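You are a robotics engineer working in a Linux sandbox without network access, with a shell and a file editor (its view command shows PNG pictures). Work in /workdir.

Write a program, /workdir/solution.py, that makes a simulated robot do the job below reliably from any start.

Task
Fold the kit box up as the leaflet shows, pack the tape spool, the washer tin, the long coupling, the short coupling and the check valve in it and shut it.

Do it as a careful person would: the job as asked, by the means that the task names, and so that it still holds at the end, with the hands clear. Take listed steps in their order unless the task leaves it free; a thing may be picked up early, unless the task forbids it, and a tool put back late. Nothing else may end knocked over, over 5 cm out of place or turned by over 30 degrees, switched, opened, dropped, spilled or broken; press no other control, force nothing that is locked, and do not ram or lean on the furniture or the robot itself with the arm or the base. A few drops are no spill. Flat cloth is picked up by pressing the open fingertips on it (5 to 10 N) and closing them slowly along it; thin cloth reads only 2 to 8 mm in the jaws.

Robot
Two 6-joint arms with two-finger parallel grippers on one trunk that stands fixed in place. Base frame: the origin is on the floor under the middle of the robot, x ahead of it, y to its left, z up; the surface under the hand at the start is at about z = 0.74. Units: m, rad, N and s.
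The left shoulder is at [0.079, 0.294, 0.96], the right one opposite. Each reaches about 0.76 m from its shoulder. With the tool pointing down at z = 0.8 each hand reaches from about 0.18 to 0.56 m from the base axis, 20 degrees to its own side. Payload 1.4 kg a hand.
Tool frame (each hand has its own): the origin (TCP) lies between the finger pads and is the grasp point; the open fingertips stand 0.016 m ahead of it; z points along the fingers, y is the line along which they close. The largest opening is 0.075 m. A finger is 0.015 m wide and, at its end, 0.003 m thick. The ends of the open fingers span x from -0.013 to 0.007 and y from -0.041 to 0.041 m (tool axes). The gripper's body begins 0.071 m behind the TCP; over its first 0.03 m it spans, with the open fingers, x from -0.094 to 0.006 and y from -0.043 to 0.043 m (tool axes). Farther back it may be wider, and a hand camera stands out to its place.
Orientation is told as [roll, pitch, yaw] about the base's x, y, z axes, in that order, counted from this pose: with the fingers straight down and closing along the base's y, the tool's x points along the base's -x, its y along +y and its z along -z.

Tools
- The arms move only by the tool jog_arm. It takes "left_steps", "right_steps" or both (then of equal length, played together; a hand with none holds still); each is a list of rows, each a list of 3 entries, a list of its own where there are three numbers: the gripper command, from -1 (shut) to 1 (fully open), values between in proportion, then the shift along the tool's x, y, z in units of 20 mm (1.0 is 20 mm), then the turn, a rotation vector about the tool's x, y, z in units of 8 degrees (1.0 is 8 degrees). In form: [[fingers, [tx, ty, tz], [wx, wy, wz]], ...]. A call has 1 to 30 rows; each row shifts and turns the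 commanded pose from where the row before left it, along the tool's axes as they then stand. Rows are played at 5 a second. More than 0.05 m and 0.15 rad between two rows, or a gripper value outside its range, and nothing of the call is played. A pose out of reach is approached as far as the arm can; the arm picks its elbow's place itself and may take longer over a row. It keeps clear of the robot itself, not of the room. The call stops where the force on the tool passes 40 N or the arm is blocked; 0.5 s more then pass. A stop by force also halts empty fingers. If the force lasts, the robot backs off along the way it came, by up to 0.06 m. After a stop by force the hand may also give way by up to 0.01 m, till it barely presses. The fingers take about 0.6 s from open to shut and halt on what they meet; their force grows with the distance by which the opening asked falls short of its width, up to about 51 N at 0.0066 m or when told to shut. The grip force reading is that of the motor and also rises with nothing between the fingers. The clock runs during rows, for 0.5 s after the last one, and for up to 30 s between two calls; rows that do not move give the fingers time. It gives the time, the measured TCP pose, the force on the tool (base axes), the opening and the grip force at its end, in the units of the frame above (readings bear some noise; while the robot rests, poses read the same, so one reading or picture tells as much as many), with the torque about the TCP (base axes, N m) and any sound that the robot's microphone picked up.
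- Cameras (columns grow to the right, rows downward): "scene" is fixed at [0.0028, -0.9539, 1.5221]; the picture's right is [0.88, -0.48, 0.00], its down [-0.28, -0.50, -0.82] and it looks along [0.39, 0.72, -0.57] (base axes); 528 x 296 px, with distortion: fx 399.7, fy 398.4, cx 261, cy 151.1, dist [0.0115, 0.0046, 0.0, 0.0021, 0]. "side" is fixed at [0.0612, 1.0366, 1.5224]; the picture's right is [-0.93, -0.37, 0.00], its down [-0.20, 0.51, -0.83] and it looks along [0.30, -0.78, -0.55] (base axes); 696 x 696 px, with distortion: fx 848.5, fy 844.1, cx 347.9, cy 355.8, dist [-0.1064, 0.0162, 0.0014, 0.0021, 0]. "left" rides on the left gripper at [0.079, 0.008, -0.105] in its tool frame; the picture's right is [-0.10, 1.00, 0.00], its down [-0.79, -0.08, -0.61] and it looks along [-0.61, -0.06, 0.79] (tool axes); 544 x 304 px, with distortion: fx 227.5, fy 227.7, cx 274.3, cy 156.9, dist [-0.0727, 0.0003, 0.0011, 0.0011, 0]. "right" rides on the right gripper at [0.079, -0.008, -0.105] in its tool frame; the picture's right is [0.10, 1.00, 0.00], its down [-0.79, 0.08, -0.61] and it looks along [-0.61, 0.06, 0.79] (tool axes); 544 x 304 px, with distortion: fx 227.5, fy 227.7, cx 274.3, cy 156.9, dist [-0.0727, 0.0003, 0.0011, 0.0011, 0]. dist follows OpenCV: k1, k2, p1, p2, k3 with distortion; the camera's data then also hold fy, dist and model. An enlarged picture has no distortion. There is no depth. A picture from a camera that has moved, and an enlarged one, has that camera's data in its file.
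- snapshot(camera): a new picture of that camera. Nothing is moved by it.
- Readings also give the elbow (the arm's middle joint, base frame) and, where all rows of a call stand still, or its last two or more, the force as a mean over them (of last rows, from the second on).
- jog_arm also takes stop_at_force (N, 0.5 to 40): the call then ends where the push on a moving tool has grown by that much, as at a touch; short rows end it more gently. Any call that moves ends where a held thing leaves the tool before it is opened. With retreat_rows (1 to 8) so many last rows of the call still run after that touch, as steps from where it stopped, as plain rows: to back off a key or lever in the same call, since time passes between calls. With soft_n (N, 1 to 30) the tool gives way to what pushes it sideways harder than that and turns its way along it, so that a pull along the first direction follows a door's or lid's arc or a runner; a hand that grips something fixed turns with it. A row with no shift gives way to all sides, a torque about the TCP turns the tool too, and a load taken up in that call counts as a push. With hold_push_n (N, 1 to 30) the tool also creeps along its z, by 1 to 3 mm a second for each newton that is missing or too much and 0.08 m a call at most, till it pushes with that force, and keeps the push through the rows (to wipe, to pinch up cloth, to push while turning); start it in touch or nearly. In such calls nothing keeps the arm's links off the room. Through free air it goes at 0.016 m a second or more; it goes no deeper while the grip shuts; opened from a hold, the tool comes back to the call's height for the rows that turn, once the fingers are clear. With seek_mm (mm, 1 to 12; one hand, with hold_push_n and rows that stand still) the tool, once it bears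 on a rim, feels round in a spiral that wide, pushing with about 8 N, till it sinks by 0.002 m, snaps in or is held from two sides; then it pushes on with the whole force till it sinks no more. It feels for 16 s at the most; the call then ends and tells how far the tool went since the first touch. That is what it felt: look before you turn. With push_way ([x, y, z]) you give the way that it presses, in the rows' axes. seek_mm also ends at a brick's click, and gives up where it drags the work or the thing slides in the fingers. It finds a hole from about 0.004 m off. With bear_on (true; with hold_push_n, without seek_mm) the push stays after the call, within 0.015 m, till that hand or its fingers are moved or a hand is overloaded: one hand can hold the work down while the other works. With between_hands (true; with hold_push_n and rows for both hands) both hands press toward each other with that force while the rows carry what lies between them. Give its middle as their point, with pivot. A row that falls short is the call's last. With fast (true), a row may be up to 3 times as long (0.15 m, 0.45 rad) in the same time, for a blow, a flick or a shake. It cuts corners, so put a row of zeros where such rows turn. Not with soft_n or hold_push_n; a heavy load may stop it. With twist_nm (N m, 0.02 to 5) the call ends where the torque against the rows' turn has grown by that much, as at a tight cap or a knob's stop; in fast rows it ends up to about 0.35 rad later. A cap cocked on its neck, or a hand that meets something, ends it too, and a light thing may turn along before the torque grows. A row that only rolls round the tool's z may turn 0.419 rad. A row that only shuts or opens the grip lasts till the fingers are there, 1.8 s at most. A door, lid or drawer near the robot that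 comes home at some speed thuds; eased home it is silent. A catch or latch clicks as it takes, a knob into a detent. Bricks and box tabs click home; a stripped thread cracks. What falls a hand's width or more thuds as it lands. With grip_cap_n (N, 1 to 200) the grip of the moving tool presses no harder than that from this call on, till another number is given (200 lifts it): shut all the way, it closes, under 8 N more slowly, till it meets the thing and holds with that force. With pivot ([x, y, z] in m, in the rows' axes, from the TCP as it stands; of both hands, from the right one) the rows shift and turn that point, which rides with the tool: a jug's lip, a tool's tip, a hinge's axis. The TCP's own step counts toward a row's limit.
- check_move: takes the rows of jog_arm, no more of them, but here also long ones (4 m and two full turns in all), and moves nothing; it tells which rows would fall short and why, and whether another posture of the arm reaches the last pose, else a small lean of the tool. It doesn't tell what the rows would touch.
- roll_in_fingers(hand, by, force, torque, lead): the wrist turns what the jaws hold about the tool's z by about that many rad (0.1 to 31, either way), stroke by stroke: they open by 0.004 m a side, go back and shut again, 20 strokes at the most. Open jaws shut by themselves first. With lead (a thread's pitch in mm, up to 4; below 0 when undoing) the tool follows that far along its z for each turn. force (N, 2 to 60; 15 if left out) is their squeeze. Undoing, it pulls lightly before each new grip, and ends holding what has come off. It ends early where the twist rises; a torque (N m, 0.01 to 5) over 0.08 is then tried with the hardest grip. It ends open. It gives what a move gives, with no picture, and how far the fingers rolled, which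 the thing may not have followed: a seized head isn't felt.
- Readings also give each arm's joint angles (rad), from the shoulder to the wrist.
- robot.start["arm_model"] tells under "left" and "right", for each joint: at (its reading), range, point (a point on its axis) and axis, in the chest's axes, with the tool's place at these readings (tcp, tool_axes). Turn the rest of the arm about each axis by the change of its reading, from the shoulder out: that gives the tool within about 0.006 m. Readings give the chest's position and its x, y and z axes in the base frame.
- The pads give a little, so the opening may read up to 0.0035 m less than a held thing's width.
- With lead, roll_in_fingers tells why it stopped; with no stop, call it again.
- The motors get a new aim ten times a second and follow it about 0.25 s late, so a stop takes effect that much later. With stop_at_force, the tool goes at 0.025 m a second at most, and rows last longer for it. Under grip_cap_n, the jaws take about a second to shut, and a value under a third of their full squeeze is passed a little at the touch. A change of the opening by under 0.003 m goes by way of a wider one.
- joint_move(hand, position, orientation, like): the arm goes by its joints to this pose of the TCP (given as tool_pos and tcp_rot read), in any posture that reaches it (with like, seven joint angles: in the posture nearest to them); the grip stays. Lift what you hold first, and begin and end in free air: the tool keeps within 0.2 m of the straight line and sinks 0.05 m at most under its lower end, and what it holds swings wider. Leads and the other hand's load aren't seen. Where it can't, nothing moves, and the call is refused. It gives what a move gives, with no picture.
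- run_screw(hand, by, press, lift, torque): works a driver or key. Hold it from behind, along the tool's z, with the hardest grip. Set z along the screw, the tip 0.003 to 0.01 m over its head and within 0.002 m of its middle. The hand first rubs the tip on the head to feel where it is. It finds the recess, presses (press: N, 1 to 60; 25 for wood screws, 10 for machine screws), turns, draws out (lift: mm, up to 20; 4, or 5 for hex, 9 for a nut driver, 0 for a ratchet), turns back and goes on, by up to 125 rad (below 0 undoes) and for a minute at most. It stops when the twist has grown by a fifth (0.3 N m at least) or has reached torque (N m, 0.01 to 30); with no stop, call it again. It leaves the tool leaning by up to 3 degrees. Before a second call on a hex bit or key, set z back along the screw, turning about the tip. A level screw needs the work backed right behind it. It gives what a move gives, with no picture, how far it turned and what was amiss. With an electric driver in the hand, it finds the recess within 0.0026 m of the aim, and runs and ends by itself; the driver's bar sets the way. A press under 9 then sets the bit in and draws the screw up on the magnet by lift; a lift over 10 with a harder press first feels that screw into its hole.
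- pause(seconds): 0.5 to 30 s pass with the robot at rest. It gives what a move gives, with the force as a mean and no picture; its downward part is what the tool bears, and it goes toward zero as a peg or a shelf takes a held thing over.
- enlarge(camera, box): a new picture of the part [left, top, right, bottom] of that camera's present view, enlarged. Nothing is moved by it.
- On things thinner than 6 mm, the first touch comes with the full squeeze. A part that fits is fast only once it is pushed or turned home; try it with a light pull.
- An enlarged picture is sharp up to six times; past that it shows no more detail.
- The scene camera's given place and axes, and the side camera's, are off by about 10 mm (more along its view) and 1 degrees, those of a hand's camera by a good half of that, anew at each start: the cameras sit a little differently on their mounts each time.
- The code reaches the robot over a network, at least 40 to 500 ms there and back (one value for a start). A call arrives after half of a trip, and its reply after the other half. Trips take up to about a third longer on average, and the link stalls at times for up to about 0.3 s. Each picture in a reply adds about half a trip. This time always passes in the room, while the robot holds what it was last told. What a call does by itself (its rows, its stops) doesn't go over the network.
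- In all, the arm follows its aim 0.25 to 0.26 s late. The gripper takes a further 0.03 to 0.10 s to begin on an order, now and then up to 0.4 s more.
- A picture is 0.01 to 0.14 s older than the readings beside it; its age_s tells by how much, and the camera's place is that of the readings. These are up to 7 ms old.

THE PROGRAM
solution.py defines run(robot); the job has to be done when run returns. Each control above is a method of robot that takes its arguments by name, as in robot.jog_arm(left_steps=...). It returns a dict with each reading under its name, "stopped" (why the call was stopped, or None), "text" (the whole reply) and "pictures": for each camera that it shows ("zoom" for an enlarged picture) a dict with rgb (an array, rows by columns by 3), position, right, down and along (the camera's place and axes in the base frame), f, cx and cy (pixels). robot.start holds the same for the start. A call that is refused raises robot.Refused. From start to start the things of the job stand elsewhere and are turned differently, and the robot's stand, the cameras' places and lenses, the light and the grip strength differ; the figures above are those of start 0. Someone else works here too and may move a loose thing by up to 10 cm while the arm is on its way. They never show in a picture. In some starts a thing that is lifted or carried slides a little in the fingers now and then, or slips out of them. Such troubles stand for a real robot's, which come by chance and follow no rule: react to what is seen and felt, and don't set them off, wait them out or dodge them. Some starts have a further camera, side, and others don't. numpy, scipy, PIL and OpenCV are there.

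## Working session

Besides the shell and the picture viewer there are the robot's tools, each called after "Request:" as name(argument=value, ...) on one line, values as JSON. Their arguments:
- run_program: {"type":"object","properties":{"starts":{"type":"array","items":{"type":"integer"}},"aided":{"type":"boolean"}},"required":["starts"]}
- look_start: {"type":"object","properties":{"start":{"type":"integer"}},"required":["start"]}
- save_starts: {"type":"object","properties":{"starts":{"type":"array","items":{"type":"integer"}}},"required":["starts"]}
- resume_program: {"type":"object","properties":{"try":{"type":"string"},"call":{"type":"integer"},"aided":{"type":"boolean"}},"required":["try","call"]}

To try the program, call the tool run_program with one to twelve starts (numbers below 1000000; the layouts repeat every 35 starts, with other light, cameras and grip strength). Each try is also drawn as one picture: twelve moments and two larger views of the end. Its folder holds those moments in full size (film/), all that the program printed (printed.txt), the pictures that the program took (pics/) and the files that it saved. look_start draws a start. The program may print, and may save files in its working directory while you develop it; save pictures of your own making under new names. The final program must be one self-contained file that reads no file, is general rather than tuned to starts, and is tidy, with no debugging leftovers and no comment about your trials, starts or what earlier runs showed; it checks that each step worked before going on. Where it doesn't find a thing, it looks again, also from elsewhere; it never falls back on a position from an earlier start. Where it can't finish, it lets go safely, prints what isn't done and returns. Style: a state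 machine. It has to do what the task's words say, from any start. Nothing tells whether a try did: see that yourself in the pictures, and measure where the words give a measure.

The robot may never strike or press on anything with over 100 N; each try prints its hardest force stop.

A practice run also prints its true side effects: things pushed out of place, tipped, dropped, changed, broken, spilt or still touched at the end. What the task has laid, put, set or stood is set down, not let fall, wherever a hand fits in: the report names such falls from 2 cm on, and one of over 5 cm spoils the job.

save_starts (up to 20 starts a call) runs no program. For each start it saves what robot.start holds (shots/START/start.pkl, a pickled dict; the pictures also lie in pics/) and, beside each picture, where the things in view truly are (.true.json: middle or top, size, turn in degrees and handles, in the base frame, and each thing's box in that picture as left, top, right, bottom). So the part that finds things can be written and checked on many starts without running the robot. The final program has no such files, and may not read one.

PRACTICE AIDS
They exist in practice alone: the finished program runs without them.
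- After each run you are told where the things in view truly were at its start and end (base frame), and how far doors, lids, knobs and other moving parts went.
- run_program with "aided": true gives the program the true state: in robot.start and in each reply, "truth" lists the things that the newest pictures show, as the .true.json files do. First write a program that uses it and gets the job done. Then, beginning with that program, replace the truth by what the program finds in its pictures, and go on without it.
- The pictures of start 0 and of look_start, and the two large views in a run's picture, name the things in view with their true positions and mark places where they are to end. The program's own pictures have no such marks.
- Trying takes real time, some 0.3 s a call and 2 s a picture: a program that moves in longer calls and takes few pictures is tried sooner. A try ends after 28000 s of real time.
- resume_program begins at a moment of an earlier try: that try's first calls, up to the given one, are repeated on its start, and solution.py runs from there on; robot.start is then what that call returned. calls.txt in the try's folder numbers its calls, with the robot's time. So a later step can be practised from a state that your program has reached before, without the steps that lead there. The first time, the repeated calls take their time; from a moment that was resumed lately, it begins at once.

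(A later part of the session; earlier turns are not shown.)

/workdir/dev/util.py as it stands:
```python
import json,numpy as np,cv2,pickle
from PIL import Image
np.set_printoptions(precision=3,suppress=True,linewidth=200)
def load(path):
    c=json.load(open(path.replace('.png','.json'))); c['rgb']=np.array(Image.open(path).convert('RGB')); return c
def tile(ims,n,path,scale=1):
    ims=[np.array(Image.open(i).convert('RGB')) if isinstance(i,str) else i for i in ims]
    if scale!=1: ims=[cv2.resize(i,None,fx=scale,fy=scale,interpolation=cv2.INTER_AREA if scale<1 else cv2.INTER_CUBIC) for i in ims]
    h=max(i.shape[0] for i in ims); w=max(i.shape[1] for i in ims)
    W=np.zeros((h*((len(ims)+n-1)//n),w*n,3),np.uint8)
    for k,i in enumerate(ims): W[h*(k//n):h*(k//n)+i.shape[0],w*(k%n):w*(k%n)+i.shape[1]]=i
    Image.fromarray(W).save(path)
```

```bash
cd /workdir; sed -n 421,800p dev/src/3_job.py
```

```text
            return self.on_panel(pose((sx * outward, 0, height)) @ fold(name, 87, angle),
                                 (sx * 119, sy * (73 + radius)), (-sx, 0), (0, sx * sy), lean, **details)

        driver, (_, sx, sy) = self.driver, name
        lean, radius, first, outward = (15, 36, -15, 5) if sx == FAR else (0, 27, 14, 20)
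        if self.box.angles[name] > 20:
            first, outward = self.box.angles[name], 0
        while first < 26 and arm.leeway(aim(first, 55, outward)) < 0.03:
            first, outward = first + 3, outward + 1
        driver.travel(arm, aim(first, 55, outward, opening=72))
        driver.go(arm, aim(first, 0, outward))
        driver.go(arm, aim(first, 0, outward / 2, opening=30), *[aim(first, opening=0)] * 4, grip=30)
        log('  ear gap', arm.gap)
        driver.go(arm, *[aim(angle) for angle in (*range(25, 146, 15), 150, 130, 110, 90, 110, 130, 150)
                         if angle > first])
        self.require_card(arm, "ear")
        driver.go(arm, *[aim(angle) for angle in range(130, 75, -10)], *[aim(80, opening=35)] * 3,
                  aim(80, 55), grip=FULL_GRIP)
        self.box.angles[name] = 78

    def roll_front_wall(self):
        """Raise the front wall, roll the inner wall over the ears and squeeze its tabs home."""
        def aim(y, z, tilt=0, opening=0, force=(0, 0), **details):
            return self.box.aim((-30, y, z), (0, 22, tilt), (3, opening / 2, TIP[2]), force=(0, *force),
                                opening=opening, **details)

        def astride(y, z, tilt=0, opening=0, force=(0, 0), **details):
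            return self.box.aim((-30, y, z), (0, 22, tilt), (3, 0, TIP[2]), force=(0, *force),
                                opening=opening, **details)

        def raising(angle, tilt, push=2):
            (cos, sin), (cos_tilt, sin_tilt) = cos_sin(angle), cos_sin(tilt)
            return aim(-HALF_Y - 106 * cos - 20 * sin_tilt - 6 * cos_tilt,
                       CARD / 2 + 106 * sin - 20 * cos_tilt + 6 * sin_tilt, tilt,
                       force=(push * (sin + cos / 2), 0.7 * push * cos))

        def rolling(angle, opening):
            cos, sin = cos_sin(angle)
            return aim(-HALF_Y + 30 * sin - 2 * cos, 53 + 30 * cos + 2 * sin, 0, opening,
                       (4.5 * cos + 1, -4.5 * sin))

        driver, arm, first = self.driver, self.front, self.box.angles["front"]
        driver.travel(arm, aim(-205, 90, -30))
        driver.go(arm, aim(-205, 60, -35), aim(-195, 22, -35), raising(first, -35, 0))
        driver.go(arm, raising(first + 8, -35), raising(45, -32), raising(60, -25), raising(75, -12),
                  raising(90, 0), stride=10)
        driver.go(arm, rolling(0, 0), rolling(30, 20), rolling(60, 55), stride=10)
        driver.go(arm, rolling(90, 60), stride=7)
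        driver.clicks = 0
        driver.go(arm, *[aim(-47, 38, 0, 60, (1.5, -8))] * 2, *[aim(-47, 36, 0, 38, (1.5, -8))] * 2, stride=7)
        driver.go(arm, *[aim(-52, 14, 0, 28, (2, -9))] * 3, stride=7)
        for height, grip in ((14, 20), (29, 30), (22, 30), (29, 30)):
            driver.go(arm, *[astride(-73, 14, force=(2, -2))] * 6, stride=7, grip=FULL_GRIP)
            log('  squeezed', arm.gap, driver.clicks, self.felt(arm))
            if height > 14:
                driver.go(arm, *[astride(-72, 14, 0, 12, (2, 0))] * 2, *[astride(-72, height, 0, 12, (2, 2))] * 2,
                          stride=7)
            driver.go(arm, *[astride(-73, height, force=(2, 0))] * 5, grip=grip)
            log('  regrip', arm.gap, self.felt(arm))
            for tilt in (6, 12, 18, 24):    # tilting the grip drags the inner wall down
                driver.go(arm, astride(-73 - 10 * cos_sin(tilt)[1], height, tilt, force=(0, -8),
                                       torque=(grip * (height - 46) / 1000, 0, 0)), twist=0.05)
                log('  seat', arm.gap, driver.clicks)
                if driver.clicks >= 2:
                    break
            driver.go(arm, astride(-73, height, force=(2, -2)), twist=0.05)
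            if driver.clicks:
                break
            driver.go(arm, *[astride(-72, height, 0, 14, (2, 0))] * 2, astride(-72, 14, 0, 14, (2, -6)), stride=7)
        driver.go(arm, astride(-70, height, 0, 20), astride(-66, height, 0, 35), astride(-66, 95, 0, 35),
                  grip=FULL_GRIP)

    def press_wall_top(self):
        def aim(height, push=0):
            return self.box.aim((0, -70, height), (80, 5), force=(0, 0, -push), opening=0)

        self.driver.travel(self.front, aim(90))
        self.driver.go(self.front, aim(60))
        self.driver.go(self.front, aim(54, 10), aim(53, 20), aim(53, 20), stride=5)
        self.driver.go(self.front, aim(54, 5), aim(56), aim(90))

    def raise_lid(self):
        """Lift the lid over the box until its flap hangs above the front wall."""
        def aim(y, z, tilt=0, force=(0, 0), **details):
            return self.box.aim((0, y, z), (0, 10, tilt), force=(0, *force), **details)

        def lifting(angle, tilt, push=1.2):
            (cos, sin), (cos_tilt, sin_tilt) = cos_sin(angle), cos_sin(tilt)
            return aim(HALF_Y + 195 * cos - 22 * sin_tilt + 8 * cos_tilt,
                       CARD / 2 + 195 * sin - 22 * cos_tilt - 8 * sin_tilt, tilt,
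                       (-push * (sin + cos / 2), 0.7 * push * cos))

        def lowering(angle):
            cos, sin = cos_sin(angle)
            return aim(HALF_Y - 105 * sin + 4 * cos, 52.5 + 105 * cos + 2 * sin, min(25, angle + 5),
                       (-2 * cos, -2 * sin))

        driver, front, rear, first = self.driver, self.front, self.rear, self.box.angles["back"]
        driver.travel(rear, aim(335, 150, 45, opening=0))
        driver.travel(front, aim(-73, 100, opening=30))
        driver.go(front, aim(-73, 30))
        driver.go(front, *[aim(-73, 30, opening=0)] * 4, aim(-73, 30, force=(0, -10)))
        self.require_card(front, "front wall", 3)
        if first + self.box.angles["lid"] < 60:
            driver.go(rear, aim(320, 55, 50), lifting(first, 50, 0))
            driver.go(rear, lifting(first + 8, 48), lifting(45, 35), lifting(60, 25), stride=15)
        else:
            driver.go(rear, lifting(55, 25, 0))
        driver.go(rear, lifting(75, 12), lifting(90, 0), stride=15)
        driver.go(rear, lowering(0), lowering(10))
        driver.go(front, aim(-73, 30), *[aim(-73, 30, opening=30)] * 3, aim(-75, 68), aim(-115, 68, -30),
                  aim(-100, 42, -35, opening=0), aim(-83, 38, -35))
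        driver.go(rear, *map(lowering, (25, 40, 50, 62)))

    def tuck_flap(self):
        """Push the flap in behind the front wall and shut the lid.

        The rear hand straddles the lid's crease: one finger backs the box, the other sets how
        far the lid stands open.
        """
        def at_flap(y, z, push=0, press=0, tilt=-22):
            return box.aim((0, y, z), (0, 10, tilt), flap_tip, force=(0, push, -press), opening=0)

        def at_back(y, z, tilt=34, push=0, press=0):
            return box.aim((0, y, z), (0, 10, tilt), back_tip, force=(0, -push, -press),
                           torque=(0.066 * press, 0, 0), opening=FULL_OPENING)

        def slope():
            """How steeply the lid stands open under the rear hand's upper finger."""
            _, y, z = self.felt(rear, np.multiply(back_tip, (1, -1, 1))) - self.felt(rear, back_tip) * (0, 1, 0)
            return np.degrees(np.arctan2(z - 55.4, -y - 3))

        def depth():
            """How far the front fingertips are inside the front wall's inner face."""
            return self.felt(front, flap_tip)[1] - self.felt(rear, back_tip)[1] + 148

        driver, box, front, rear = self.driver, self.box, self.front, self.rear
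        flap_tip, back_tip = (TIP[0], 3, TIP[2]), (TIP[0], FULL_OPENING / 2, TIP[2])
        driver.go(front, at_flap(-118, 46, tilt=-32), at_flap(-123, 128, tilt=-32), at_flap(-62, 132, tilt=-32))
        driver.go(front, at_flap(-62, 114, tilt=-32), at_flap(-66, 100, 0.3, 1, -32), stride=8)
        driver.go(rear, box.aim((0, 0, 135), (0, 10, 25)), at_back(95, 110), at_back(92, 60), at_back(88, 40))
        driver.settle(rear)
        driver.go(rear, at_back(82, 40, press=1))
        driver.go(front, at_flap(-62, 114), at_flap(-64, 135), at_flap(-120, 125))
        for extra in (0, 3, 6):
            driver.move({front: [at_flap(-112, 68 + 2 * extra)], rear: [at_back(82, 40, 34 + extra, press=1)]})
            driver.settle(front)
            log('  before tuck', slope(), self.felt(front, flap_tip), self.felt(rear, back_tip))
            driver.photograph(front)  # DEV
            for y, z, push in ((-90, 67, 0.5), (-82, 63, 1.5), (-72, 61, 2.5), (-64, 61, 3), (-58, 61, 3.5),
                               (-56, 61, 4.5), (-56, 61, 5.5)):
                driver.move({front: [at_flap(y, z + extra, push)], rear: [at_back(81, 40, 34 + extra, push, 2)]}, 6)
                log('  tuck', round(slope()), round(depth()), self.felt(front, flap_tip).round(), self.felt(rear, back_tip).round())
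                if depth() > 7:
                    break
            if depth() > 4:
                break
        else:
            raise Setback("the flap won't go in")
        driver.photograph(front)  # DEV
        y, push = min(y, -59), min(push, 4)
        for share in (0.2, 0.4, 0.6, 0.8, 1, 1.2):
            height, tilt = 40 - 10 * min(share, 1), 34 - 14 * min(share, 1)
            driver.move({front: [at_flap(y, 56 - 6 * share, push, 1)],
                         rear: [at_back(81, height, tilt, push, 2 + 7.5 * share)]}, 6, 0.03)
            log('  down', round(slope()), round(depth()), self.felt(front, flap_tip).round(), self.felt(rear, back_tip).round())
            if slope() < 12:
                break
        else:
            raise Setback("the lid won't go down")
        driver.photograph(front)  # DEV
        driver.move({front: [at_flap(-72, 62)], rear: [at_back(83, height, tilt, 0, 4)]}, 6)
        driver.go(front, at_flap(-88, 68), at_flap(-80, 105), at_flap(-52, 100), at_flap(-52, 85))
        driver.move({front: [at_flap(-54, 54, 0, 6)], rear: [at_back(95, 70)]}, 10)
        driver.go(front, at_flap(-54, 54, 0, 9), stride=10)
        log('  pressed', self.felt(front, flap_tip))
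        driver.go(front, at_flap(-54, 56), at_flap(-54, 80), at_flap(-100, 160), stride=10)
        driver.go(rear, at_back(170, 170))


# ---------------------------------------------------------------- moving the parts

class Packer(Folder):
    """The hand movements that pick up and set down the parts."""

    def room(self, aim, opening, part):
        """How far the hand stays from the table, the raised panels and the other parts."""
        hulls = hand_hulls(opening)
        points = apply(aim.tool, np.vstack([np.linspace(first, second, 6) for hull in hulls
                                            for first, second in itertools.combinations(hull, 2)]))
        gaps = [3 * apply(aim.tool, hulls[-1])[:, 2].min()]
        for other in self.parts:
            if other is not part and other.place is not None:
                aside = np.linalg.norm(points[:, :2] - other.place, axis=1) - other.extent
                gaps.append(np.maximum(aside, points[:, 2] - other.height).min())
        edges = self.box.edges()
        gaps.append(cKDTree(points).query(edges[edges[:, 2] > 25])[0].min(initial=np.inf) - 4)
        return min(gaps)

    def choose_attitude(self, arm, part, place, opening, heading=None):
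        """The best (yaw, lean) to hold the part at a place, or None if it is out of reach."""
        outward = np.degrees(np.arctan2(*(place - arm.points[0, :2])[::-1]))
        turns = range(-100, 101, 20) if heading is None else [
            wrap(heading + turn - outward) for turn in (0, 90, 180, 270, -20, 20, 160, 200)]
        options = []
        for turn, lean in itertools.product(turns, (-5, 5, 14, 22, 30, 36, 42)):
            if place[0] > 520 and (lean < 20 or abs(turn) > 60):
                continue
            grasp = Grasp(place, part.grip_height, outward + turn, lean)
            leeway = min(arm.leeway(grasp.aim(opening=opening)), arm.leeway(grasp.hover(opening)))
            if leeway > 0.03:
                along = 0 if heading is None else abs(cos_sin(outward + turn - heading)[1])
                options.append((min(self.room(grasp.aim(), opening, part), 10) + 30 * min(leeway, 0.15)
                                - abs(turn) / 50 - abs(lean - 14) / 12 - 6 * along, grasp))
        return max(options, key=lambda option: option[0])[1] if options else None

    def pull_closer(self, arm, part):
        """Draw in a part that is too far off to grasp, with the fingers hooked over its far rim."""
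        def aim(inward, lift):
            return Frame().aim(np.r_[start - inward * way, part.height - 8 + lift],
                               (outward - 90 * arm.side, 0, -tilt * arm.side), (-5, 0, TIP[2]), opening=0)

        driver, expected, way = self.driver, part.place, part.place - arm.points[0, :2]
        outward, distance = np.degrees(np.arctan2(way[1], way[0])), np.linalg.norm(way)
        way, stroke = way / distance, np.clip(distance - 615, 40, 90)
        for tilt in (46, 50, 54, 58):
            cos, sin = cos_sin(tilt)
            start = part.place + (part.extent + (8 * sin + 5) / cos + 5) * way
            if min(arm.leeway(aim(0, 0)), arm.leeway(aim(12, 20))) > 0.02:
                break
        else:
            part.place = None
            raise Setback(f"the {part.name} is out of reach")
        driver.travel(arm, aim(90, 55))
        if not self.see_close(arm, part) or np.linalg.norm(part.place - expected) > 4:
            return
        driver.go(arm, aim(60, 24), aim(12, 20))
        driver.go(arm, aim(0, 0), stride=6)
        driver.settle(arm)
        log('  pull', tilt, apply(arm.tool, TIP))
        driver.go(arm, aim(stroke, 0), stride=6)
        log('  pulled', apply(arm.tool, TIP))
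        driver.go(arm, aim(stroke - 8, 20), aim(stroke + 20, 70))
        part.place = part.place - (stroke - 5) * way

    def see_close(self, arm, part):
        """Take a part's place from a close view; returns whether it was about where expected."""
        picture = self.driver.photograph(arm)
        patch = Patch(picture, part.place)
        score, place = patch.match(part, part.heading, 25) if patch.in_view else (0, None)
        log('  close-up', part.name, round(score, 2), place)
        if score < min(part.least_match, 0.5):
            self.note_parts([picture], [part], ANY_HEADING)
            return False
        part.place, part.sure = place, True
        return True

    def approach(self, part):
        """Hover over a part with open fingers and see it from there; returns arm and grasp."""
        for _ in range(8):
            self.find_lost_parts()
            arm = self.driver.arms[int(part.place[1] < 0)]
            self.go_home(self.driver.other(arm))
            opening = min(FULL_OPENING, 2 * part.extent + 24)
            grasp = self.choose_attitude(arm, part, part.place, opening, part.heading)
            if grasp is None:
                self.pull_closer(arm, part)
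                continue
            self.driver.travel(arm, grasp.hover(opening))
            if self.see_close(arm, part) and np.linalg.norm(part.place - grasp.place) < 10:
                grasp.place = part.place
                return arm, grasp
        raise Setback(f"the {part.name} can't be made out")

    def pick(self, arm, part, grasp):
        self.driver.go(arm, grasp.aim(part.height + 6), stride=15)
        self.driver.go(arm, grasp.aim(8), grasp.aim(3), stride=10)
        self.driver.settle(arm)
        self.driver.go(arm, grasp.aim(), *[grasp.aim(opening=0)] * 6, grip=25)
        log('  grip', part.name, arm.gap, arm.squeeze)
        if not 1.1 * part.radius < arm.gap < 2 * part.extent + 8:
            self.driver.go(arm, *[grasp.aim(opening=2 * part.extent + 20)] * 3, grasp.hover(), grip=FULL_GRIP)
            raise Setback(f"the {part.name} isn't in the fingers")

    def transfer(self, part, choose_place):
        """Pick a part up and set it down at the (x, y, z) that choose_place(part, arm) gives."""
        driver = self.driver
        arm, source = self.approach(part)
        *place, floor = choose_place(part, arm)
        goal = self.choose_attitude(arm, part, np.array(place), 2 * part.radius + 14)
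        if goal is None:
            raise Setback(f"there is no way to set the {part.name} down")
        goal.height += floor
        stages = [Grasp(source.place + share * (goal.place - source.place), source.height,
                        *(source.axes + share * (goal.axes - source.axes))) for share in np.linspace(0, 1, 13)]
        self.pick(arm, part, source)
        part.place = None
        lifts = driver.lifts([stage.aim().tool for stage in stages], arm.gap).clip(18)
        try:
            driver.go(arm, *[Aim(clear_of_trunk(stage.aim(lift).tool)) for stage, lift in zip(stages, lifts)],
                      carrying=True, stride=25)
            driver.go(arm, goal.aim(15), goal.aim(6), stride=12, carrying=True)
            driver.settle(arm)
            driver.go(arm, goal.aim(0, force=-2 * UP))
        except Setback:
            part.place = apply(arm.tool, TIP)[:2]
            raise
        driver.go(arm, *[goal.aim(opening=arm.gap + 14)] * 3, goal.aim(max(lifts[-1], 60)), grip=FULL_GRIP)
        part.place = goal.place
        if part.heading is not None:
            part.heading += goal.axes[0] - source.axes[0]

    def missing_inside(self):
        """The parts that neither hand's camera sees in the box."""
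        missing = self.parts
        for arm in (self.rear, self.front):
            if missing:
                frame = Frame(self.box.x, self.box.y, 0, arm.side)
                self.go_home(self.driver.other(arm))
                self.driver.travel(arm, frame.aim((0, 0, 0), (-95, -5, -10), 125 * UP, opening=FULL_OPENING))
                picture = self.driver.photograph(arm)
                missing = [part for part in missing if not self.shows_inside(picture, part)]
        return missing

    def shows_inside(self, picture, part):
        patch = Patch(picture, part.place)
        for heading in ANY_HEADING if patch.in_view else ():
            score, place = patch.match(part, heading, 25)
            log('  inside', part.name, heading, round(score, 2), self.box.local((*place, 0))[:2] - part.slot)
            if score > 0.4 and self.is_inside(part, place, -12):
                return True
        return False

    def distance_to_others(self, part, place):
        return min(np.linalg.norm(other.place - place) - other.extent - part.extent
                   for other in self.parts if other is not part)

    def parking_place(self, part, arm):
        places = [np.array([x, y * arm.side]) for y in (385, 420, 455)
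                  for x in np.arange(max(300, self.table_edge + 60), 520, 20)]
        return *max(places, key=lambda place: min(self.distance_to_others(part, place), 55)
                    - np.linalg.norm(place - part.place) / 20), 0

    def packing_place(self, part, arm):
        shifts = sorted(itertools.product(range(-120, 121, 4), range(-80, 81, 4)), key=np.linalg.norm)
        for spot in np.add(shifts, part.slot):
            place = self.box.world((*spot, CARD))
            if self.is_inside(part, place[:2], 2) and self.distance_to_others(part, place[:2]) > 6:
                return place
        raise Setback(f"there is no room for the {part.name}")

    def is_inside(self, part, place, margin=0):
        return (np.abs(self.box.local((*place, 0))[:2] - (0, 2)) + part.extent + margin < (78, 58)).all()

    def is_in_the_way(self, part):
        edges = self.box.edges()
        return (not part.sure or (part.place[0] < 680 and abs(part.place[1]) < 355)
                or np.linalg.norm(edges[:, :2] - part.place, axis=1).min() < 50)


class Grasp:
    """A place and attitude (yaw, lean) of the fingertips at a part."""

    def __init__(self, place, height, *axes):
        self.place, self.height, self.axes = place, height, np.array(axes, float)

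    def aim(self, lift=0, **details):
        """The aim `lift` higher; an outstretched hand draws back as it rises."""
        back = np.array(cos_sin(self.axes[0])) * lift * np.clip(self.axes[1] - 25, 0, 15) / 30
        return Frame().aim((*(self.place - back), self.height + lift), self.axes, **details)

    def hover(self, opening=None):
        return self.aim(85, opening=opening)
```

```bash
cd /workdir; cat dev/src/1_motion.py
```

```text
"""Fold the kit box, pack the five parts in it and shut it.

Lengths are in mm, angles in degrees unless they belong to joints, forces in N.
World axes are those of the robot's base, with z = 0 on the table top.
"""
import contextlib
import copy
import enum
import itertools
import re

import cv2
import numpy as np
from scipy.ndimage import map_coordinates
from scipy.spatial import cKDTree
from scipy.spatial.distance import cdist
from scipy.spatial.transform import Rotation

TABLE_HEIGHT = 740.0
UP = np.array([0.0, 0.0, 1.0])


class Setback(Exception):
    """A step went wrong; it may be tried again."""


class Dropped(Setback):
    """The carried part has left the fingers."""


# ---------------------------------------------------------------- geometry

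def cos_sin(angle):
    return np.cos(np.radians(angle)), np.sin(np.radians(angle))


def wrap(angle):
    return (angle + 180) % 360 - 180


def rotation(vector):
    """Rotation matrix of a rotation vector in radians."""
    return cv2.Rodrigues(np.asarray(vector, float))[0]


def rotation_vector(matrix):
    return Rotation.from_matrix(matrix).as_rotvec()


def spin(axis, angle):
    return rotation(np.radians(angle) * np.asarray(axis, float))


def pose(position=(0, 0, 0), axes=np.eye(3)):
    result = np.eye(4)
    result[:3, :3] = axes
    result[:3, 3] = position
    return result


def inverse(transform):
    axes = transform[:3, :3].T
    return pose(-axes @ transform[:3, 3], axes)


def apply(transform, points):
    return np.asarray(points, float) @ transform[:3, :3].T + transform[:3, 3]


def about(point, axis, angle):
    """A turn about the line through a point."""
    axes = spin(axis, angle)
    return pose(point - axes @ point, axes)


def nudge(six):
    """The transform of a shift (three values) and a rotation vector (three more)."""
    return pose(six[:3], rotation(six[3:]))


def difference(first, second):
    """The six values whose nudge leads from one pose to another."""
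    step = inverse(first) @ second
    return np.r_[step[:3, 3], rotation_vector(step[:3, :3])]


def straight(first, second, stride, twist):
    """Poses after the first up to the second, at most stride mm and twist rad apart."""
    six = difference(first, second)
    count = int(np.ceil(max(np.linalg.norm(six[:3]) / stride, np.linalg.norm(six[3:]) / twist, 1)))
    return [first @ nudge(six * (i + 1) / count) for i in range(count)]


def from_base(position):
    return 1000 * np.asarray(position, float) - TABLE_HEIGHT * UP


def camera_pose(raw):
    axes = np.transpose([raw["right"], raw["down"], raw["along"]])
    return pose(from_base(raw["position"]), rotation(rotation_vector(axes)))


# ---------------------------------------------------------------- the hand

TOOL_DOWN = np.diag([-1.0, 1.0, -1.0])
TIP = (-1.5, 0, 16)
FULL_OPENING = 75.0
FULL_GRIP = 200
TRUNK_FRONT = 178
TRUNK = np.array(list(itertools.product((0, 168), (-350, 350), (60, 160))), float)


def attitude(yaw, lean=0, tilt=0):
    """Tool axes. Lean moves the wrist toward the camera's side, tilt toward the tool's +y."""
    return spin(UP, yaw) @ TOOL_DOWN @ spin((1, 0, 0), tilt) @ spin((0, -1, 0), lean)


def hand_hulls(opening):
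    """Convex pieces of the hand in tool axes; the camera comes last."""
    sections = [(-9, 3, 16), (-24, 7, -8), (-55, 17, -42), (-94, 23, -62), (-94, 23, -75)]
    hulls = [[(x, side * (opening / 2 + y), z) for back, thickness, z in pair
              for x in (back, 6) for y in (0, thickness)]
             for side in (1, -1) for pair in zip(sections, sections[1:])]
    for block in (((-84, 6), (-50, 50), (-90, -71)), ((-73, -15), (-29, 29), (-195, -90)),
                  ((-15, 79), (-8, 8), (-133, -112)), ((69, 102), (-20, 20), (-130, -97))):
        hulls.append(list(itertools.product(*block)))
    return [np.array(hull, float) for hull in hulls]


def clear_of_trunk(tool):
    """The pose, shifted ahead as far as it takes to keep the hand off the robot's trunk."""
    nearest = apply(tool, np.vstack(hand_hulls(40)))[:, 0].min()
    return pose((max(0, TRUNK_FRONT + 4 - nearest), 0, 0)) @ tool


class Aim:
    """A wanted tool pose, the wrench to exert there, and the opening (None keeps it)."""

    def __init__(self, tool, wrench=np.zeros(6), opening=None):
        self.tool, self.wrench, self.opening = tool, wrench, opening


class Frame:
    """Axes on the table. With mirror -1, y is reversed and all aims come out mirrored."""

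    def __init__(self, x=0.0, y=0.0, yaw=0.0, mirror=1):
        self.x, self.y, self.yaw, self.mirror = x, y, yaw, mirror

    @property
    def transform(self):
        return pose((self.x, self.y, 0), spin(UP, self.yaw) * (1, self.mirror, 1))

    def world(self, points):
        return apply(self.transform, points)

    def local(self, points):
        return apply(inverse(self.transform), points)

    def aim(self, point, axes, by=TIP, force=(0, 0, 0), force_at=None, torque=(0, 0, 0),
            opening=None):
        """Put the tool's point `by` on `point`; axes is a matrix or (yaw, lean, tilt)."""
        own, flip = self.transform[:3, :3], np.array([1, self.mirror, 1])
        axes = own @ (attitude(*axes) if np.ndim(axes) == 1 else axes) * flip
        force = own @ force
        lever = axes @ (flip * (by if force_at is None else force_at)) / 1000
        wrench = np.r_[force, np.cross(lever, force) + self.mirror * own @ torque]
        return Aim(pose(self.world(point) - axes @ (flip * by), axes), wrench, opening)


# ---------------------------------------------------------------- the arms

JOINTS = [0, 1, 3, 4, 5, 6]
STIFFNESS = np.array([80.0, 80, 80, 10, 10, 10])                # N m per rad
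FRICTION_LAG = np.array([6, 6.5, 6.5, 21, 18, 16]) / 1000       # rad
LOADED_LAG = np.array([0, 2.1, 2.3, 3, 3, 0]) / 1000            # rad per N m borne
DROOP = np.array([0, -0.42, 0, -3, 0, 0]) / 1000                # rad per N m of weight
FLEX = np.array([0, 0.5, 1, 6, 9, 0]) / 1000                    # the same, unseen by the motors
BACKLASH = np.array([2, 1.5, 0.5, 1.5, 3, 2]) / 1000            # rad
ROW_UNITS = np.repeat([20, np.radians(8)], 3)


class Arm:
    """Kinematics, calibration and command state of one soft arm."""

    def __init__(self, name, start):
        model = start["arm_model"][name]
        chest = from_base(start["chest position"]).round()
        self.name = name
        self.side = 1 if name == "left" else -1
        self.zero = np.array(model["at"])[JOINTS]
        self.limits = np.array(model["range"])[JOINTS]
        self.points = 1000 * np.array(model["point"])[JOINTS] + chest
        self.axes = np.array(model["axis"])[JOINTS]
        self.axes /= np.linalg.norm(self.axes, axis=1)[:, None]
        self.tool_at_zero = pose(1000 * np.array(model["tcp"]) + chest,
                                 rotation(rotation_vector(np.transpose(model["tool_axes"]))))
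        self.offsets = np.zeros(6)          # true minus read joint angles
        self.footing = np.eye(4)            # true place of the whole arm
        self.heading = np.zeros(6)          # the way that each joint last turned
        self.longest_lead = np.array([0.116, 0.35])     # of the command over the tool, m and rad
        self.adrift = False                 # after a stop, the command is known only roughly
        self.read(start)
        self.stated_mount = inverse(self.reported) @ camera_pose(start["pictures"][name])
        self.mount = self.stated_mount      # of the camera on the hand
        self.opening = self.gap
        self.resume()

    def forward(self, joints):
        """Tool pose, Jacobian (m and rad) and joint points."""
        turned, shifted, axes, points = np.eye(3), np.zeros(3), [], []
        for axis, point, angle in zip(self.axes, self.points, joints - self.zero):
            axes.append(turned @ axis)
            points.append(turned @ point + shifted)
            turned = turned @ rotation(axis * angle)
            shifted = points[-1] - turned @ point
        tool = pose(shifted, turned) @ self.tool_at_zero
        axes, points = np.array(axes), np.array(points)
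        return tool, np.vstack([np.cross(axes, tool[:3, 3] - points).T / 1000, axes.T]), points

    def solve(self, tool, joints=None):
        """Joint angles nearest to a tool pose, and whether they reach it."""
        if joints is None:
            wrist = apply(tool, (-44, 0, -190)) - self.points[0]
            azimuth = np.arctan2(wrist[1], wrist[0])
            yaw = np.arctan2(-tool[1, 0] - tool[0, 1], tool[1, 1] - tool[0, 0])
            roll = np.radians(wrap(np.degrees(yaw - azimuth)))
            joints = np.array([-self.side * azimuth, 0.6, 1.6, 0.8, 1.57, self.side * roll])
        for _ in range(25):
            reached, jacobian, _ = self.forward(joints)
            miss = np.r_[(tool - reached)[:3, 3] / 1000,
                         rotation_vector(tool[:3, :3] @ reached[:3, :3].T)]
            if np.abs(miss).max() < 1e-6:
                break
            step = np.linalg.solve(jacobian.T @ jacobian + 1e-5 * np.eye(6), jacobian.T @ miss)
            joints = np.clip(joints + step / max(1, np.abs(step).max() / 0.3), *self.limits.T)
        return joints, np.abs(miss).max() < 2e-3

    def leeway(self, aim):
        """How far (rad) the joints stay from their limits; below 0 if the aim can't be taken."""
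        joints, reached = self.readings_for(aim.tool)
        hand = apply(aim.tool, np.vstack(hand_hulls(aim.opening or 0)))
        if not reached or hand[hand[:, 2] < 200, 0].min(initial=np.inf) < TRUNK_FRONT:
            return -1
        return min((joints - self.limits[:, 0] - (0, 0, 0.3, 0, 0, 0)).min(),
                   (self.limits[:, 1] - joints).min())

    def weight(self, joints):
        """Torque of gravity on each joint."""
        tool, jacobian, points = self.forward(joints)
        masses = [0, 1.4, 1.0, 0.45, 0.4, 0.7]
        centres = np.vstack([(points[:4] + points[1:5]) / 2, points[5], apply(tool, (-40, 0, -95))])
        moments = [masses[i:] @ (centres[i:] - points[i]) for i in range(6)]
        return (jacobian[3:].T * np.cross(moments, -0.00981 * UP)).sum(axis=1)

    def misreading(self, joints):
        return self.offsets + FLEX * self.weight(joints)

    def true_pose(self, joints):
        """Where the tool truly is when the motors read these angles."""
        return self.footing @ self.forward(joints + self.misreading(joints))[0]

    def readings_for(self, tool, near=None):
        """The readings at which the tool truly has a pose, and whether it can."""
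        tool = inverse(self.footing) @ tool
        near = self.solve(tool)[0] if near is None else near
        misreading = self.misreading(near)
        joints, reached = self.solve(tool, near + misreading)
        return joints - misreading, reached

    def read(self, reply):
        """Take in the readings of a reply."""
        turned = Rotation.from_euler("xyz", reply[self.name + "_tcp_rot"]).as_matrix()
        self.joints = np.array(reply[self.name + "_joint angles"])[JOINTS]
        self.report(pose(from_base(reply[self.name + "_tool_pos"]), turned @ TOOL_DOWN))
        self.gap = 1000 * reply[self.name + "_opening"]
        self.squeeze = reply[self.name + "_gripper_force"]

    def report(self, reported):
        """Work out the true tool pose from the one that the motors report."""
        self.reported = reported
        self.joints = self.solve(reported, self.joints)[0] - BACKLASH * self.heading
        self.tool = self.true_pose(self.joints)

    def resume(self):
        """Go on from the measured pose, as the controller does after a stop."""
        self.command = self.reported
        self.relax()

    def relax(self):
        """Want nothing more than to stay where the arm has got to."""
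        self.wanted, self.wrench, self.trim = self.joints, np.zeros(6), np.zeros(6)

    @property
    def target(self):
        """The true pose that was last aimed at."""
        return self.true_pose(self.wanted)

    def lead(self, joints, wrench):
        """How far the command must lead the joints to beat friction and exert a wrench."""
        jacobian, weight = self.forward(joints)[1], self.weight(joints)
        torque = jacobian.T @ wrench
        give = np.linalg.norm((jacobian @ (torque / STIFFNESS)).reshape(2, 3), axis=1)
        torque /= max(1, *give / self.longest_lead)
        lag = FRICTION_LAG + LOADED_LAG * np.abs(weight - torque)
        return (lag + BACKLASH) * self.heading + self.trim + DROOP * weight + torque / STIFFNESS

    def steer(self, way, least):
        """Note which joints are to turn by more than `least`, and which way."""
        heading = np.where(np.abs(way) > least, np.sign(way), self.heading)
        self.trim, self.heading = self.trim * (heading == self.heading), heading

    def plan(self, aims, stride, twist):
        """Commands (pose, opening), one a row, that take the tool through the aims."""
        rows, command = [], self.command
        for aim in aims:
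            path = straight(self.target, aim.tool, stride, twist)
            if aim.opening is not None:
                self.opening = aim.opening
            for tool, wrench in zip(path, np.linspace(self.wrench, aim.wrench, len(path) + 1)[1:]):
                joints, reached = self.readings_for(tool, self.wanted)
                if not reached:
                    raise Setback(f"the {self.name} hand can't reach {tool[:3, 3].round()}")
                self.steer(joints - self.wanted, 3e-4)
                stops = [(joints, wrench)] if rows else [(self.wanted, self.wrench), (joints, wrench)]
                for self.wanted, self.wrench in stops:
                    ahead = self.forward(np.clip(self.wanted + self.lead(self.wanted, self.wrench),
                                                 *(self.limits + (0.025, -0.025)).T))[0]
                    rows += [(step, self.opening) for step in straight(command, ahead, 45, 0.14)]
                    command = ahead
        return rows + rows[-1:]


class Driver:
    """Plays planned moves on the robot and keeps both arms' readings current."""

    def __init__(self, robot, obstacles):
        self.robot = robot
        self.obstacles = obstacles          # gives points on all that stands on the table
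        self.arms = [Arm(name, robot.start) for name in ("left", "right")]
        self.clicks = 0

    def other(self, arm):
        return self.arms[arm is self.arms[0]]

    def call(self, control, **arguments):
        try:
            reply = getattr(self.robot, control)(**arguments)
        except self.robot.Refused as refusal:
            raise Setback(f"{control} was refused: {refusal}") from None
        self.clicks += sum(line.count("click") for line in reply["text"].split("\n")
                           if "heard" in line)
        return reply

    def move(self, ways, stride=20, twist=None, grip=None, carrying=False):
        """Take each arm through its list of aims; stride and twist are per row."""
        twist = twist or min(0.1, stride / 125)
        before = {arm: dict(vars(arm)) for arm in ways}
        try:
            plans = {arm: arm.plan(aims, stride, twist) for arm, aims in ways.items()}
        except Setback:
            for arm in ways:
                vars(arm).update(before[arm])
            raise
        stops = 0
        while any(plans.values()):
            count = min(30, max(map(len, plans.values())))
            row = self.play(plans, count, grip)
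            if row is None:
                plans = {arm: rows[count:] or rows[:0] for arm, rows in plans.items()}
                continue
            stops += 1
            if carrying or stops > 3:
                for arm in self.arms:
                    arm.resume()
                raise (Dropped if carrying else Setback)("a move was stopped")
            plans = self.rejoin(plans, row)

    def play(self, plans, count, grip):
        """Play the first rows of the plans; returns the row of a stop, or None.

        The rows are rounded here, so that the command is tracked just as the controller sums it.
        """
        arguments = {} if grip is None else {"grip_cap_n": grip}
        commands = {arm: [arm.command] for arm in plans}
        for arm, rows in plans.items():
            steps = []
            for command, opening in (rows + (rows[-1:] or [(arm.command, arm.opening)]) * count)[:count]:
                six = (difference(commands[arm][-1], command) / ROW_UNITS).round(2)
                commands[arm].append(commands[arm][-1] @ nudge(six * ROW_UNITS))
                steps.append([float(np.clip(2 * opening / FULL_OPENING - 1, -1, 1)),
                              *six.reshape(2, 3).tolist()])
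            arguments[arm.name + "_steps"] = steps
        reply = self.call("jog_arm", **arguments)
        for arm in self.arms:
            arm.read(reply)
        if reply["stopped"]:
            stop = re.search(r"stopped in row (\d+)", reply["text"])
            for arm in self.arms:
                arm.adrift = True
            for arm in plans:
                arm.command = commands[arm][-1]
                if "blocked" in reply["stopped"]:
                    arm.longest_lead = 0.98 * arm.longest_lead
            return int(stop[1]) if stop else count
        short = re.search(r"out of reach.*?row (\d+)", reply["text"])
        for arm in plans:
            arm.command = commands[arm][int(short[1]) if short else -1]
            arm.adrift |= bool(short)
        if short:
            raise Setback("a move fell short")
        return None

    def anchor(self, arm):
        """In free air, give the controller an uncertain command anew, as an absolute pose."""
        if not arm.adrift:
            return
        arm.adrift = False
        reply = self.call(
            "joint_move", hand=arm.name, like=np.insert(arm.joints, 2, 0).tolist(),
            position=((arm.command[:3, 3] + TABLE_HEIGHT * UP) / 1000).tolist(),
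            orientation=Rotation.from_matrix(arm.command[:3, :3] @ TOOL_DOWN).as_euler("xyz").tolist())
        arm.read(reply)

    def rejoin(self, plans, row):
        """A stop slackens both arms: plans that lead back to their commands and go on."""
        rests, joins = {}, {}
        for arm in self.arms:
            rows = plans.get(arm) or [(arm.command, arm.opening)]
            rests[arm] = rows[min(row, len(rows) - 1):]
            arm.command = arm.reported
            joins[arm] = straight(arm.command, rests[arm][0][0], 30, 0.1)
        count = max(map(len, joins.values()))
        return {arm: [(command, rests[arm][0][1]) for command in
                      [arm.command] * (count - len(joins[arm])) + joins[arm]] + rests[arm]
                for arm in self.arms}

    def go(self, arm, *aims, **manner):
        self.move({arm: aims}, **manner)

    def settle(self, arm):
        """In free air, adjust the command until the fingertips are where they were sent."""
        for attempt in range(7):
            if np.linalg.norm(apply(arm.tool, TIP) - apply(arm.target, TIP)) < 1.8 + 0.3 * attempt:
                return
            miss = arm.wanted - arm.joints
            miss *= np.abs(miss) > np.array([2, 2, 2, 4, 5, 10]) / 1000
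            reversing = miss * arm.heading < 0      # these would overshoot, so they start gently
            arm.steer(miss, 0)
            arm.trim = arm.trim + np.where(reversing, -0.005 * arm.heading, np.clip(0.8 * miss, -0.012, 0.012))
            self.go(arm, Aim(arm.target))

    def lifts(self, tools, opening):
        """How far to raise each pose of a path so that it clears all obstacles in one arch."""
        points, corners, lifts = self.obstacles(), np.vstack(hand_hulls(opening)), []
        for hand in (apply(tool, corners) for tool in tools):
            beside = cdist(hand[:, :2], points[:, :2]) < 48
            lifts.append((points[:, 2] + 22 - hand[:, 2:])[beside].max(initial=0))
        return np.minimum(np.maximum.accumulate(lifts), np.maximum.accumulate(lifts[::-1])[::-1])

    def travel(self, arm, aim):
        """Swing through free air by way of the joints, no lower than the lower end."""
        last, reached = arm.readings_for(aim.tool)
        if not reached:
            raise Setback(f"the {arm.name} hand can't reach {aim.tool[:3, 3].round()}")
        swing = last - arm.wanted
        if np.abs(swing).max() < 0.01 and aim.opening == arm.opening:
            return
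        rows = max(np.abs(swing).max() / 0.09, np.linalg.norm((aim.tool - arm.target)[:3, 3]) / 28)
        tools = np.array([clear_of_trunk(arm.true_pose(arm.wanted + swing * (1 - np.cos(phase)) / 2))
                          for phase in np.linspace(0, np.pi, int(rows) + 3)[1:-1]])
        tools[:, 2, 3] = tools[:, 2, 3].clip(min(arm.target[2, 3], aim.tool[2, 3]))
        tools[:, 2, 3] += self.lifts(tools, arm.opening if aim.opening is None else aim.opening)
        self.move({arm: [Aim(tool, opening=aim.opening) for tool in tools] + [aim]}, 45, 0.14, FULL_GRIP)

    def photograph(self, arm):
        """A picture from the arm's hand camera."""
        raw = self.call("snapshot", camera=arm.name)["pictures"][arm.name]
        arm.report(camera_pose(raw) @ inverse(arm.stated_mount))
        other = self.other(arm)
        links = other.forward(other.joints)[2]
        cube = np.array(list(itertools.product((-38, 38), repeat=3)))
        blockers = ([apply(arm.tool, hull) for hull in hand_hulls(arm.gap)[:-3]]
                    + [apply(other.tool, hull) for hull in hand_hulls(other.gap)]
                    + [np.vstack([links[i] + cube, links[i + 1] + cube]) for i in (2, 3, 4)]
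                    + [TRUNK])
        return Picture(raw, arm.tool @ arm.mount, blockers)
```

```bash
cd /workdir; cat dev/src/9_dev.py; cat dev/off.py; for r in runs/068_*; do echo "== $r"; grep -E '^ *inside|  inside' $r/log.txt | awk '{print}' | grep -E 'None' | head -12; done
```

```text
# ======================= development harness (not in the final file)
import pickle, base64, io, time, traceback, builtins
np.set_printoptions(precision=1, suppress=True, linewidth=200, legacy='1.25')
LOGF = open('log.txt', 'w')
def log(*a): builtins.print(*a, file=LOGF, flush=True)
def print(*a): log('PRINT', *a); builtins.print(*a)
class _P(pickle.Pickler):
    def persistent_id(s, o):
        if isinstance(o, Recorder): return 'ROBOT'
        return o.__name__ if isinstance(o, type) and globals().get(o.__name__) is o and o.__module__ == Arm.__module__ else None
class _U(pickle.Unpickler):
    def persistent_load(s, n): return globals().get(n)
def dumps(o):
    f = io.BytesIO(); _P(f).dump(o); return f.getvalue()
def loads(b): return _U(io.BytesIO(b)).load()
REC = dict(calls=[], pics=[], fits=[]); TRUTH = {}; OLD = {}
TN = {'front': 'front wall', 'top': 'wall top', 'inner': 'inner wall', 'back': 'back wall', 'lid': 'lid', 'flap': 'lid flap'}
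def tname(n, mirror):
    if n in TN: return 'kit box ' + TN[n]
    s = 'kit box ' + ('left' if n[1] * mirror < 0 else 'right')
    return s + {'side': ' side', 'wing': ' lid wing', 'ear': (' front ear' if n[-1] < 0 else ' back ear')}[n[0]]
def short(n): return n if n in TN else n[0][0].upper() + 'nf'[n[1] > 0] + ('FB'[n[2] > 0] if len(n) > 2 else '')
def true_box(tr):
    k = tr['kit box']; m = 1 if abs(k['yaw']) < 90 else -1
    b = Box(k['centre'][0] * 1000, k['centre'][1] * 1000, k['yaw'] if m > 0 else wrap(k['yaw'] + 180), m)
    b.angles = {n: tr.get(tname(n, m), {}).get('now', 0) for n in HINGES}; return b
def note_fit(pictures, box, fitting):
    REC['fits'].append(dict(pics=[p.index for p in pictures], box=box, fitting=fitting, before=copy.deepcopy(ROBOT.job.box)))
    t = true_box(TRUTH) if 'kit box' in TRUTH else None
    log(f'  FIT#{len(REC["fits"]) - 1} {fitting:.2f} {box.x:.1f} {box.y:.1f} {box.yaw:.1f}', f'({t.x:.0f} {t.y:.0f} {t.yaw:.0f})' if t else '',
        *[f'{short(n)}={a:.0f}' + (f'({t.angles[n]:.0f})' if t else '') for n, a in box.angles.items() if len(pictures) > 1 and (a or t and abs(t.angles[n]) > 3)])
class Recorder:
    def __init__(s, robot):
        s.robot = robot; s.start = robot.start; s.Refused = robot.Refused; s.n = 0; s.job = None; s.clock = 0
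        for t in robot.start.get('truth') or []: TRUTH[t['name']] = t
    def __getattr__(s, name):
        def f(**k):
            r = getattr(s.robot, name)(**k); s.n += 1; s.clock = r.get('clock', s.clock)
            for t in r.get('truth') or []: TRUTH[t['name']] = t
            x = [l for l in r['text'].split('\n') if not l.startswith(('left_', 'right_', 'chest', 'clock')) and 'allow a turn' not in l and 'stops so far' not in l]
            fr = [f for f in traceback.extract_stack() if f.name not in ('f', 'call', 'play', 'move', 'go', 'travel', 'settle', 'photograph')][-1]
            if x and name == 'jog_arm': log('   TEXT', s.n, fr.name, [l[:130] for l in x])
            if 'kit box' in TRUTH and name == 'jog_arm':
                t = true_box(TRUTH); now = {**{short(n): a for n, a in t.angles.items()}, 'x': t.x, 'y': t.y, 'yaw': t.yaw}
                ch = {n: a for n, a in now.items() if abs(a - OLD.get(n, 0)) >= 2}; OLD.update(ch)
                for p in (s.job.parts if s.job else []):
                    if p.name in TRUTH:
                        c = 1000 * np.array(TRUTH[p.name]['centre']) - TABLE_HEIGHT * UP
                        if np.abs(c - OLD.setdefault(p.name, c)).max() > 6:
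                            OLD[p.name] = c
                            log('    part', s.n, fr.name, p.name, c.round().astype(int))
                if ch: log('    .', s.n, fr.name, *[f'{n}={a:.0f}' for n, a in ch.items()])
            arms = {a.name: dict(wanted=a.wanted, heading=a.heading, wrench=a.wrench, command=a.command) for a in s.job.driver.arms} if s.job else None
            REC['calls'].append(dict(n=s.n, name=name, by=fr.name, args={a: b if name != 'jog_arm' or not a.endswith('steps') else len(b) for a, b in k.items()}, arms=arms, r={a: b for a, b in r.items() if a not in ('pictures', 'truth')}))
            return r
        return f
_init = Picture.__init__
def _rec_init(s, raw, camera, blockers):
    _init(s, raw, camera, blockers); s.index = len(REC['pics'])
    REC['pics'].append(dict(raw={k: v for k, v in raw.items() if k != 'rgb'}, camera=camera, blockers=blockers, truth=dict(TRUTH), call=len(REC['calls']) - 1))
Picture.__init__ = _rec_init
class Halt(Exception): pass
_step = Job.step
def _rec_step(s, state):
    open(f'state_{ROBOT.n}.pkl', 'wb').write(dumps((s, state.name, ROBOT.n, TRUTH)))
    log('==', state.name, 'call', ROBOT.n, 'clock', ROBOT.clock, 'real', round(time.time() - T0))
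    if state.name == STOP: raise Halt
    return _step(s, state)
Job.step = _rec_step
def run(robot):
    global ROBOT, T0
    ROBOT = Recorder(robot); T0 = time.time(); job = None
    REC['start'] = {k: v for k, v in robot.start.items() if k != 'pictures'}
    try:
        if STATE:
            job, name, ROBOT.n, tr = loads(base64.b64decode(STATE)); TRUTH.update(tr)
        else: job, name = Job(ROBOT), 'SURVEY'
        ROBOT.job = job; job.work(State[name])
    except Halt: pass
    except Exception: log(traceback.format_exc()); print('EXC')
    finally:
        log('END clock', ROBOT.clock, 'real', round(time.time() - T0)); REC['job'] = job; open('rec.pkl', 'wb').write(dumps(REC))
"""offline access to recorded runs, with the present sources"""
import os,sys,glob,pickle,json
sys.path.insert(0,'/workdir/dev')
from PIL import Image
from util import tile
os.makedirs('/tmp/off',exist_ok=True); os.chdir('/tmp/off'); STATE=None; STOP=None
exec(''.join(open(f).read() for f in sorted(glob.glob('/workdir/dev/src/*.py'))))
os.chdir('/workdir'); np.set_printoptions(legacy='1.25')
class Run:
    def __init__(s,d):
        s.d=d=glob.glob(f'/workdir/runs/{d}')[0]; s.rec=loads(open(d+'/rec.pkl','rb').read()); s.pics=s.rec['pics']; s.calls=s.rec['calls']; s.job=s.rec['job']
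        f=[x for x in sorted(glob.glob(d+'/pics/*.png'),key=lambda x:int(x.split('/')[-1].split('_')[0])) if '/000_' not in x and ('left' in x.split('/')[-1] or 'right' in x.split('/')[-1])]
        s.files=f[len(f)-len(s.pics):]
    def hand(s,i): return s.files[i].split('_')[-1][:-4]
    def rgb(s,i): return np.array(Image.open(s.files[i]).convert('RGB'))
    def picture(s,i,camera=None):
        p=s.pics[i]; r=Picture(dict(p['raw'],rgb=s.rgb(i)),p['camera'],p['blockers']); REC['pics'].clear()
        if camera is not None: r.camera=camera
        return r
def draw(p,box=None,camera=None):
    im=np.clip(p.rgb,0,255).astype(np.uint8); im[~p.valid]=im[~p.valid]//2+np.uint8([0,0,70])
    if box is not None:
        for T,(n,o) in zip(box.panel_poses(),PANELS): cv2.polylines(im,[np.int32(16*p.project(apply(T,o),camera))],True,(255,0,0),1,cv2.LINE_AA,4)
    return im
def tips(R,ns,hands=None,box=None):
    """believed fingertip (box axes) against the wanted one"""
    for c in R.calls:
        if c['n'] in ns and c['name']=='jog_arm':
            fits=[f for f in R.rec['fits'] if R.calls[R.pics[f['pics'][-1]]['call']]['n']<=c['n']]
            b=box or (fits[-1]['box'] if fits else R.job.box); out=[]
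            for a in R.job.driver.arms:
                if a.name+'_steps' in c['args'] and (hands is None or a.name in hands):
                    a=copy.copy(a); a.heading=c['arms'][a.name]['heading']; a.read(c['r']); W=a.true_pose(c['arms'][a.name]['wanted'])
                    w=b.local(apply(W,TIP)); out+=[a.name[0],w.round(),'err',(b.local(apply(a.tool,TIP))-w).round(1),'F',(c['arms'][a.name]['wrench'][:3]@b.transform[:3,:3]).round(1),'w',round(a.gap,1)]
            print(c['n'],c['by'][:9],*out)
== runs/068_start1
  inside tape spool None 0.66 [-0.8 -3.3]
  inside washer tin None 0.47 [ 2.9 -0.3]
  inside check valve None 0.83 [-3.1  1.3]
  inside short coupling None 0.37 [-1.3 -6.7]
  inside long coupling None 0.69 [-4.9 -3.5]
  inside short coupling None 0.42 [-0.4 -3.1]
== runs/068_start10
== runs/068_start11
  inside tape spool None 0.64 [-2.  -6.7]
  inside washer tin None 0.76 [ 1.6 -0.6]
  inside check valve None 0.88 [-2.6 -4.7]
  inside short coupling None 0.03 [-1.9 -5.5]
  inside long coupling None 0.58 [-5.1 -4.7]
  inside short coupling None 0.57 [-0.6 -2.2]
== runs/068_start12
  inside tape spool None 0.6 [-0.8 -5.7]
  inside washer tin None 0.51 [0.1 0.6]
  inside check valve None 0.74 [-5.3 -0.1]
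  inside short coupling None 0.38 [-3.9 -3.3]
  inside long coupling None 0.69 [-4.4 -3.5]
  inside short coupling None 0.37 [-3.   0.5]
== runs/068_start14
  inside tape spool None 0.74 [4.6 0.3]
  inside washer tin None 0.53 [0.5 1.1]
  inside check valve None 0.88 [-2.2 -1.4]
  inside short coupling None 0.17 [-3.2  0.3]
  inside long coupling None 0.63 [-4. -2.]
  inside short coupling None 0.53 [-3.3  4.2]
== runs/068_start15
  inside tape spool None 0.7 [-3.6 -1.8]
  inside washer tin None 0.46 [-4.  -0.8]
  inside check valve None 0.84 [-3.6  1.7]
  inside short coupling None 0.13 [-7.   1.4]
  inside long coupling None 0.49 [-1.4  3.1]
  inside short coupling None -0.03 [18.9 23.9]
== runs/068_start3
  inside tape spool None 0.57 [-0.8 -1.3]
  inside washer tin None 0.42 [-2.4  2. ]
  inside check valve None 0.81 [-5.5  1.9]
  inside short coupling None -0.01 [-5.   1.8]
  inside long coupling None 0.57 [-2.1 -1.5]
  inside short coupling None 0.06 [12.9 25.8]
== runs/068_start4
  inside tape spool None 0.63 [-4.9 -8.4]
  inside washer tin None 0.5 [4.  0.2]
  inside check valve None 0.86 [-3.   1.2]
  inside short coupling None 0.18 [0.8 0.4]
  inside long coupling None 0.72 [1.9 0.4]
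  inside short coupling None 0.17 [2.7 6.9]
== runs/068_start5
  inside tape spool None 0.64 [-2.2  0.1]
  inside washer tin None 0.41 [1.2 1.8]
  inside check valve None 0.85 [-4.5  0.9]
  inside short coupling None 0.03 [-3.6 -1.7]
  inside long coupling None 0.6 [-2.9 -0.5]
  inside short coupling None 0.15 [12.6 24. ]
== runs/068_start7
  inside tape spool None 0.69 [-0.7 -5.2]
  inside washer tin None 0.65 [ 1.1 -4.5]
  inside check valve None 0.9 [-4.8 -4.9]
  inside short coupling None 0.24 [-0.5 -2.1]
  inside long coupling None 0.61 [-1.9 -1.8]
  inside short coupling None 0.46 [-2.2  1.8]
== runs/068_start8
  inside tape spool None 0.66 [-1.8 -0.9]
  inside washer tin None 0.5 [ 1.4 -0.2]
  inside check valve None 0.88 [-2.1 -4.1]
  inside short coupling None 0.33 [ 0.  -0.2]
  inside long coupling None 0.66 [-4.2 -1.2]
  inside short coupling None 0.29 [16.7 25. ]
== runs/068_start9
  inside tape spool None 0.61 [-2.2 -1.4]
  inside washer tin None 0.53 [ 3.4 -1.4]
  inside check valve None 0.85 [-2.   0.2]
  inside short coupling None 0.35 [-1.7  0.8]
  inside long coupling None 0.69 [-6.1 -2.3]
  inside short coupling None 0.42 [-1.5  5.7]
```

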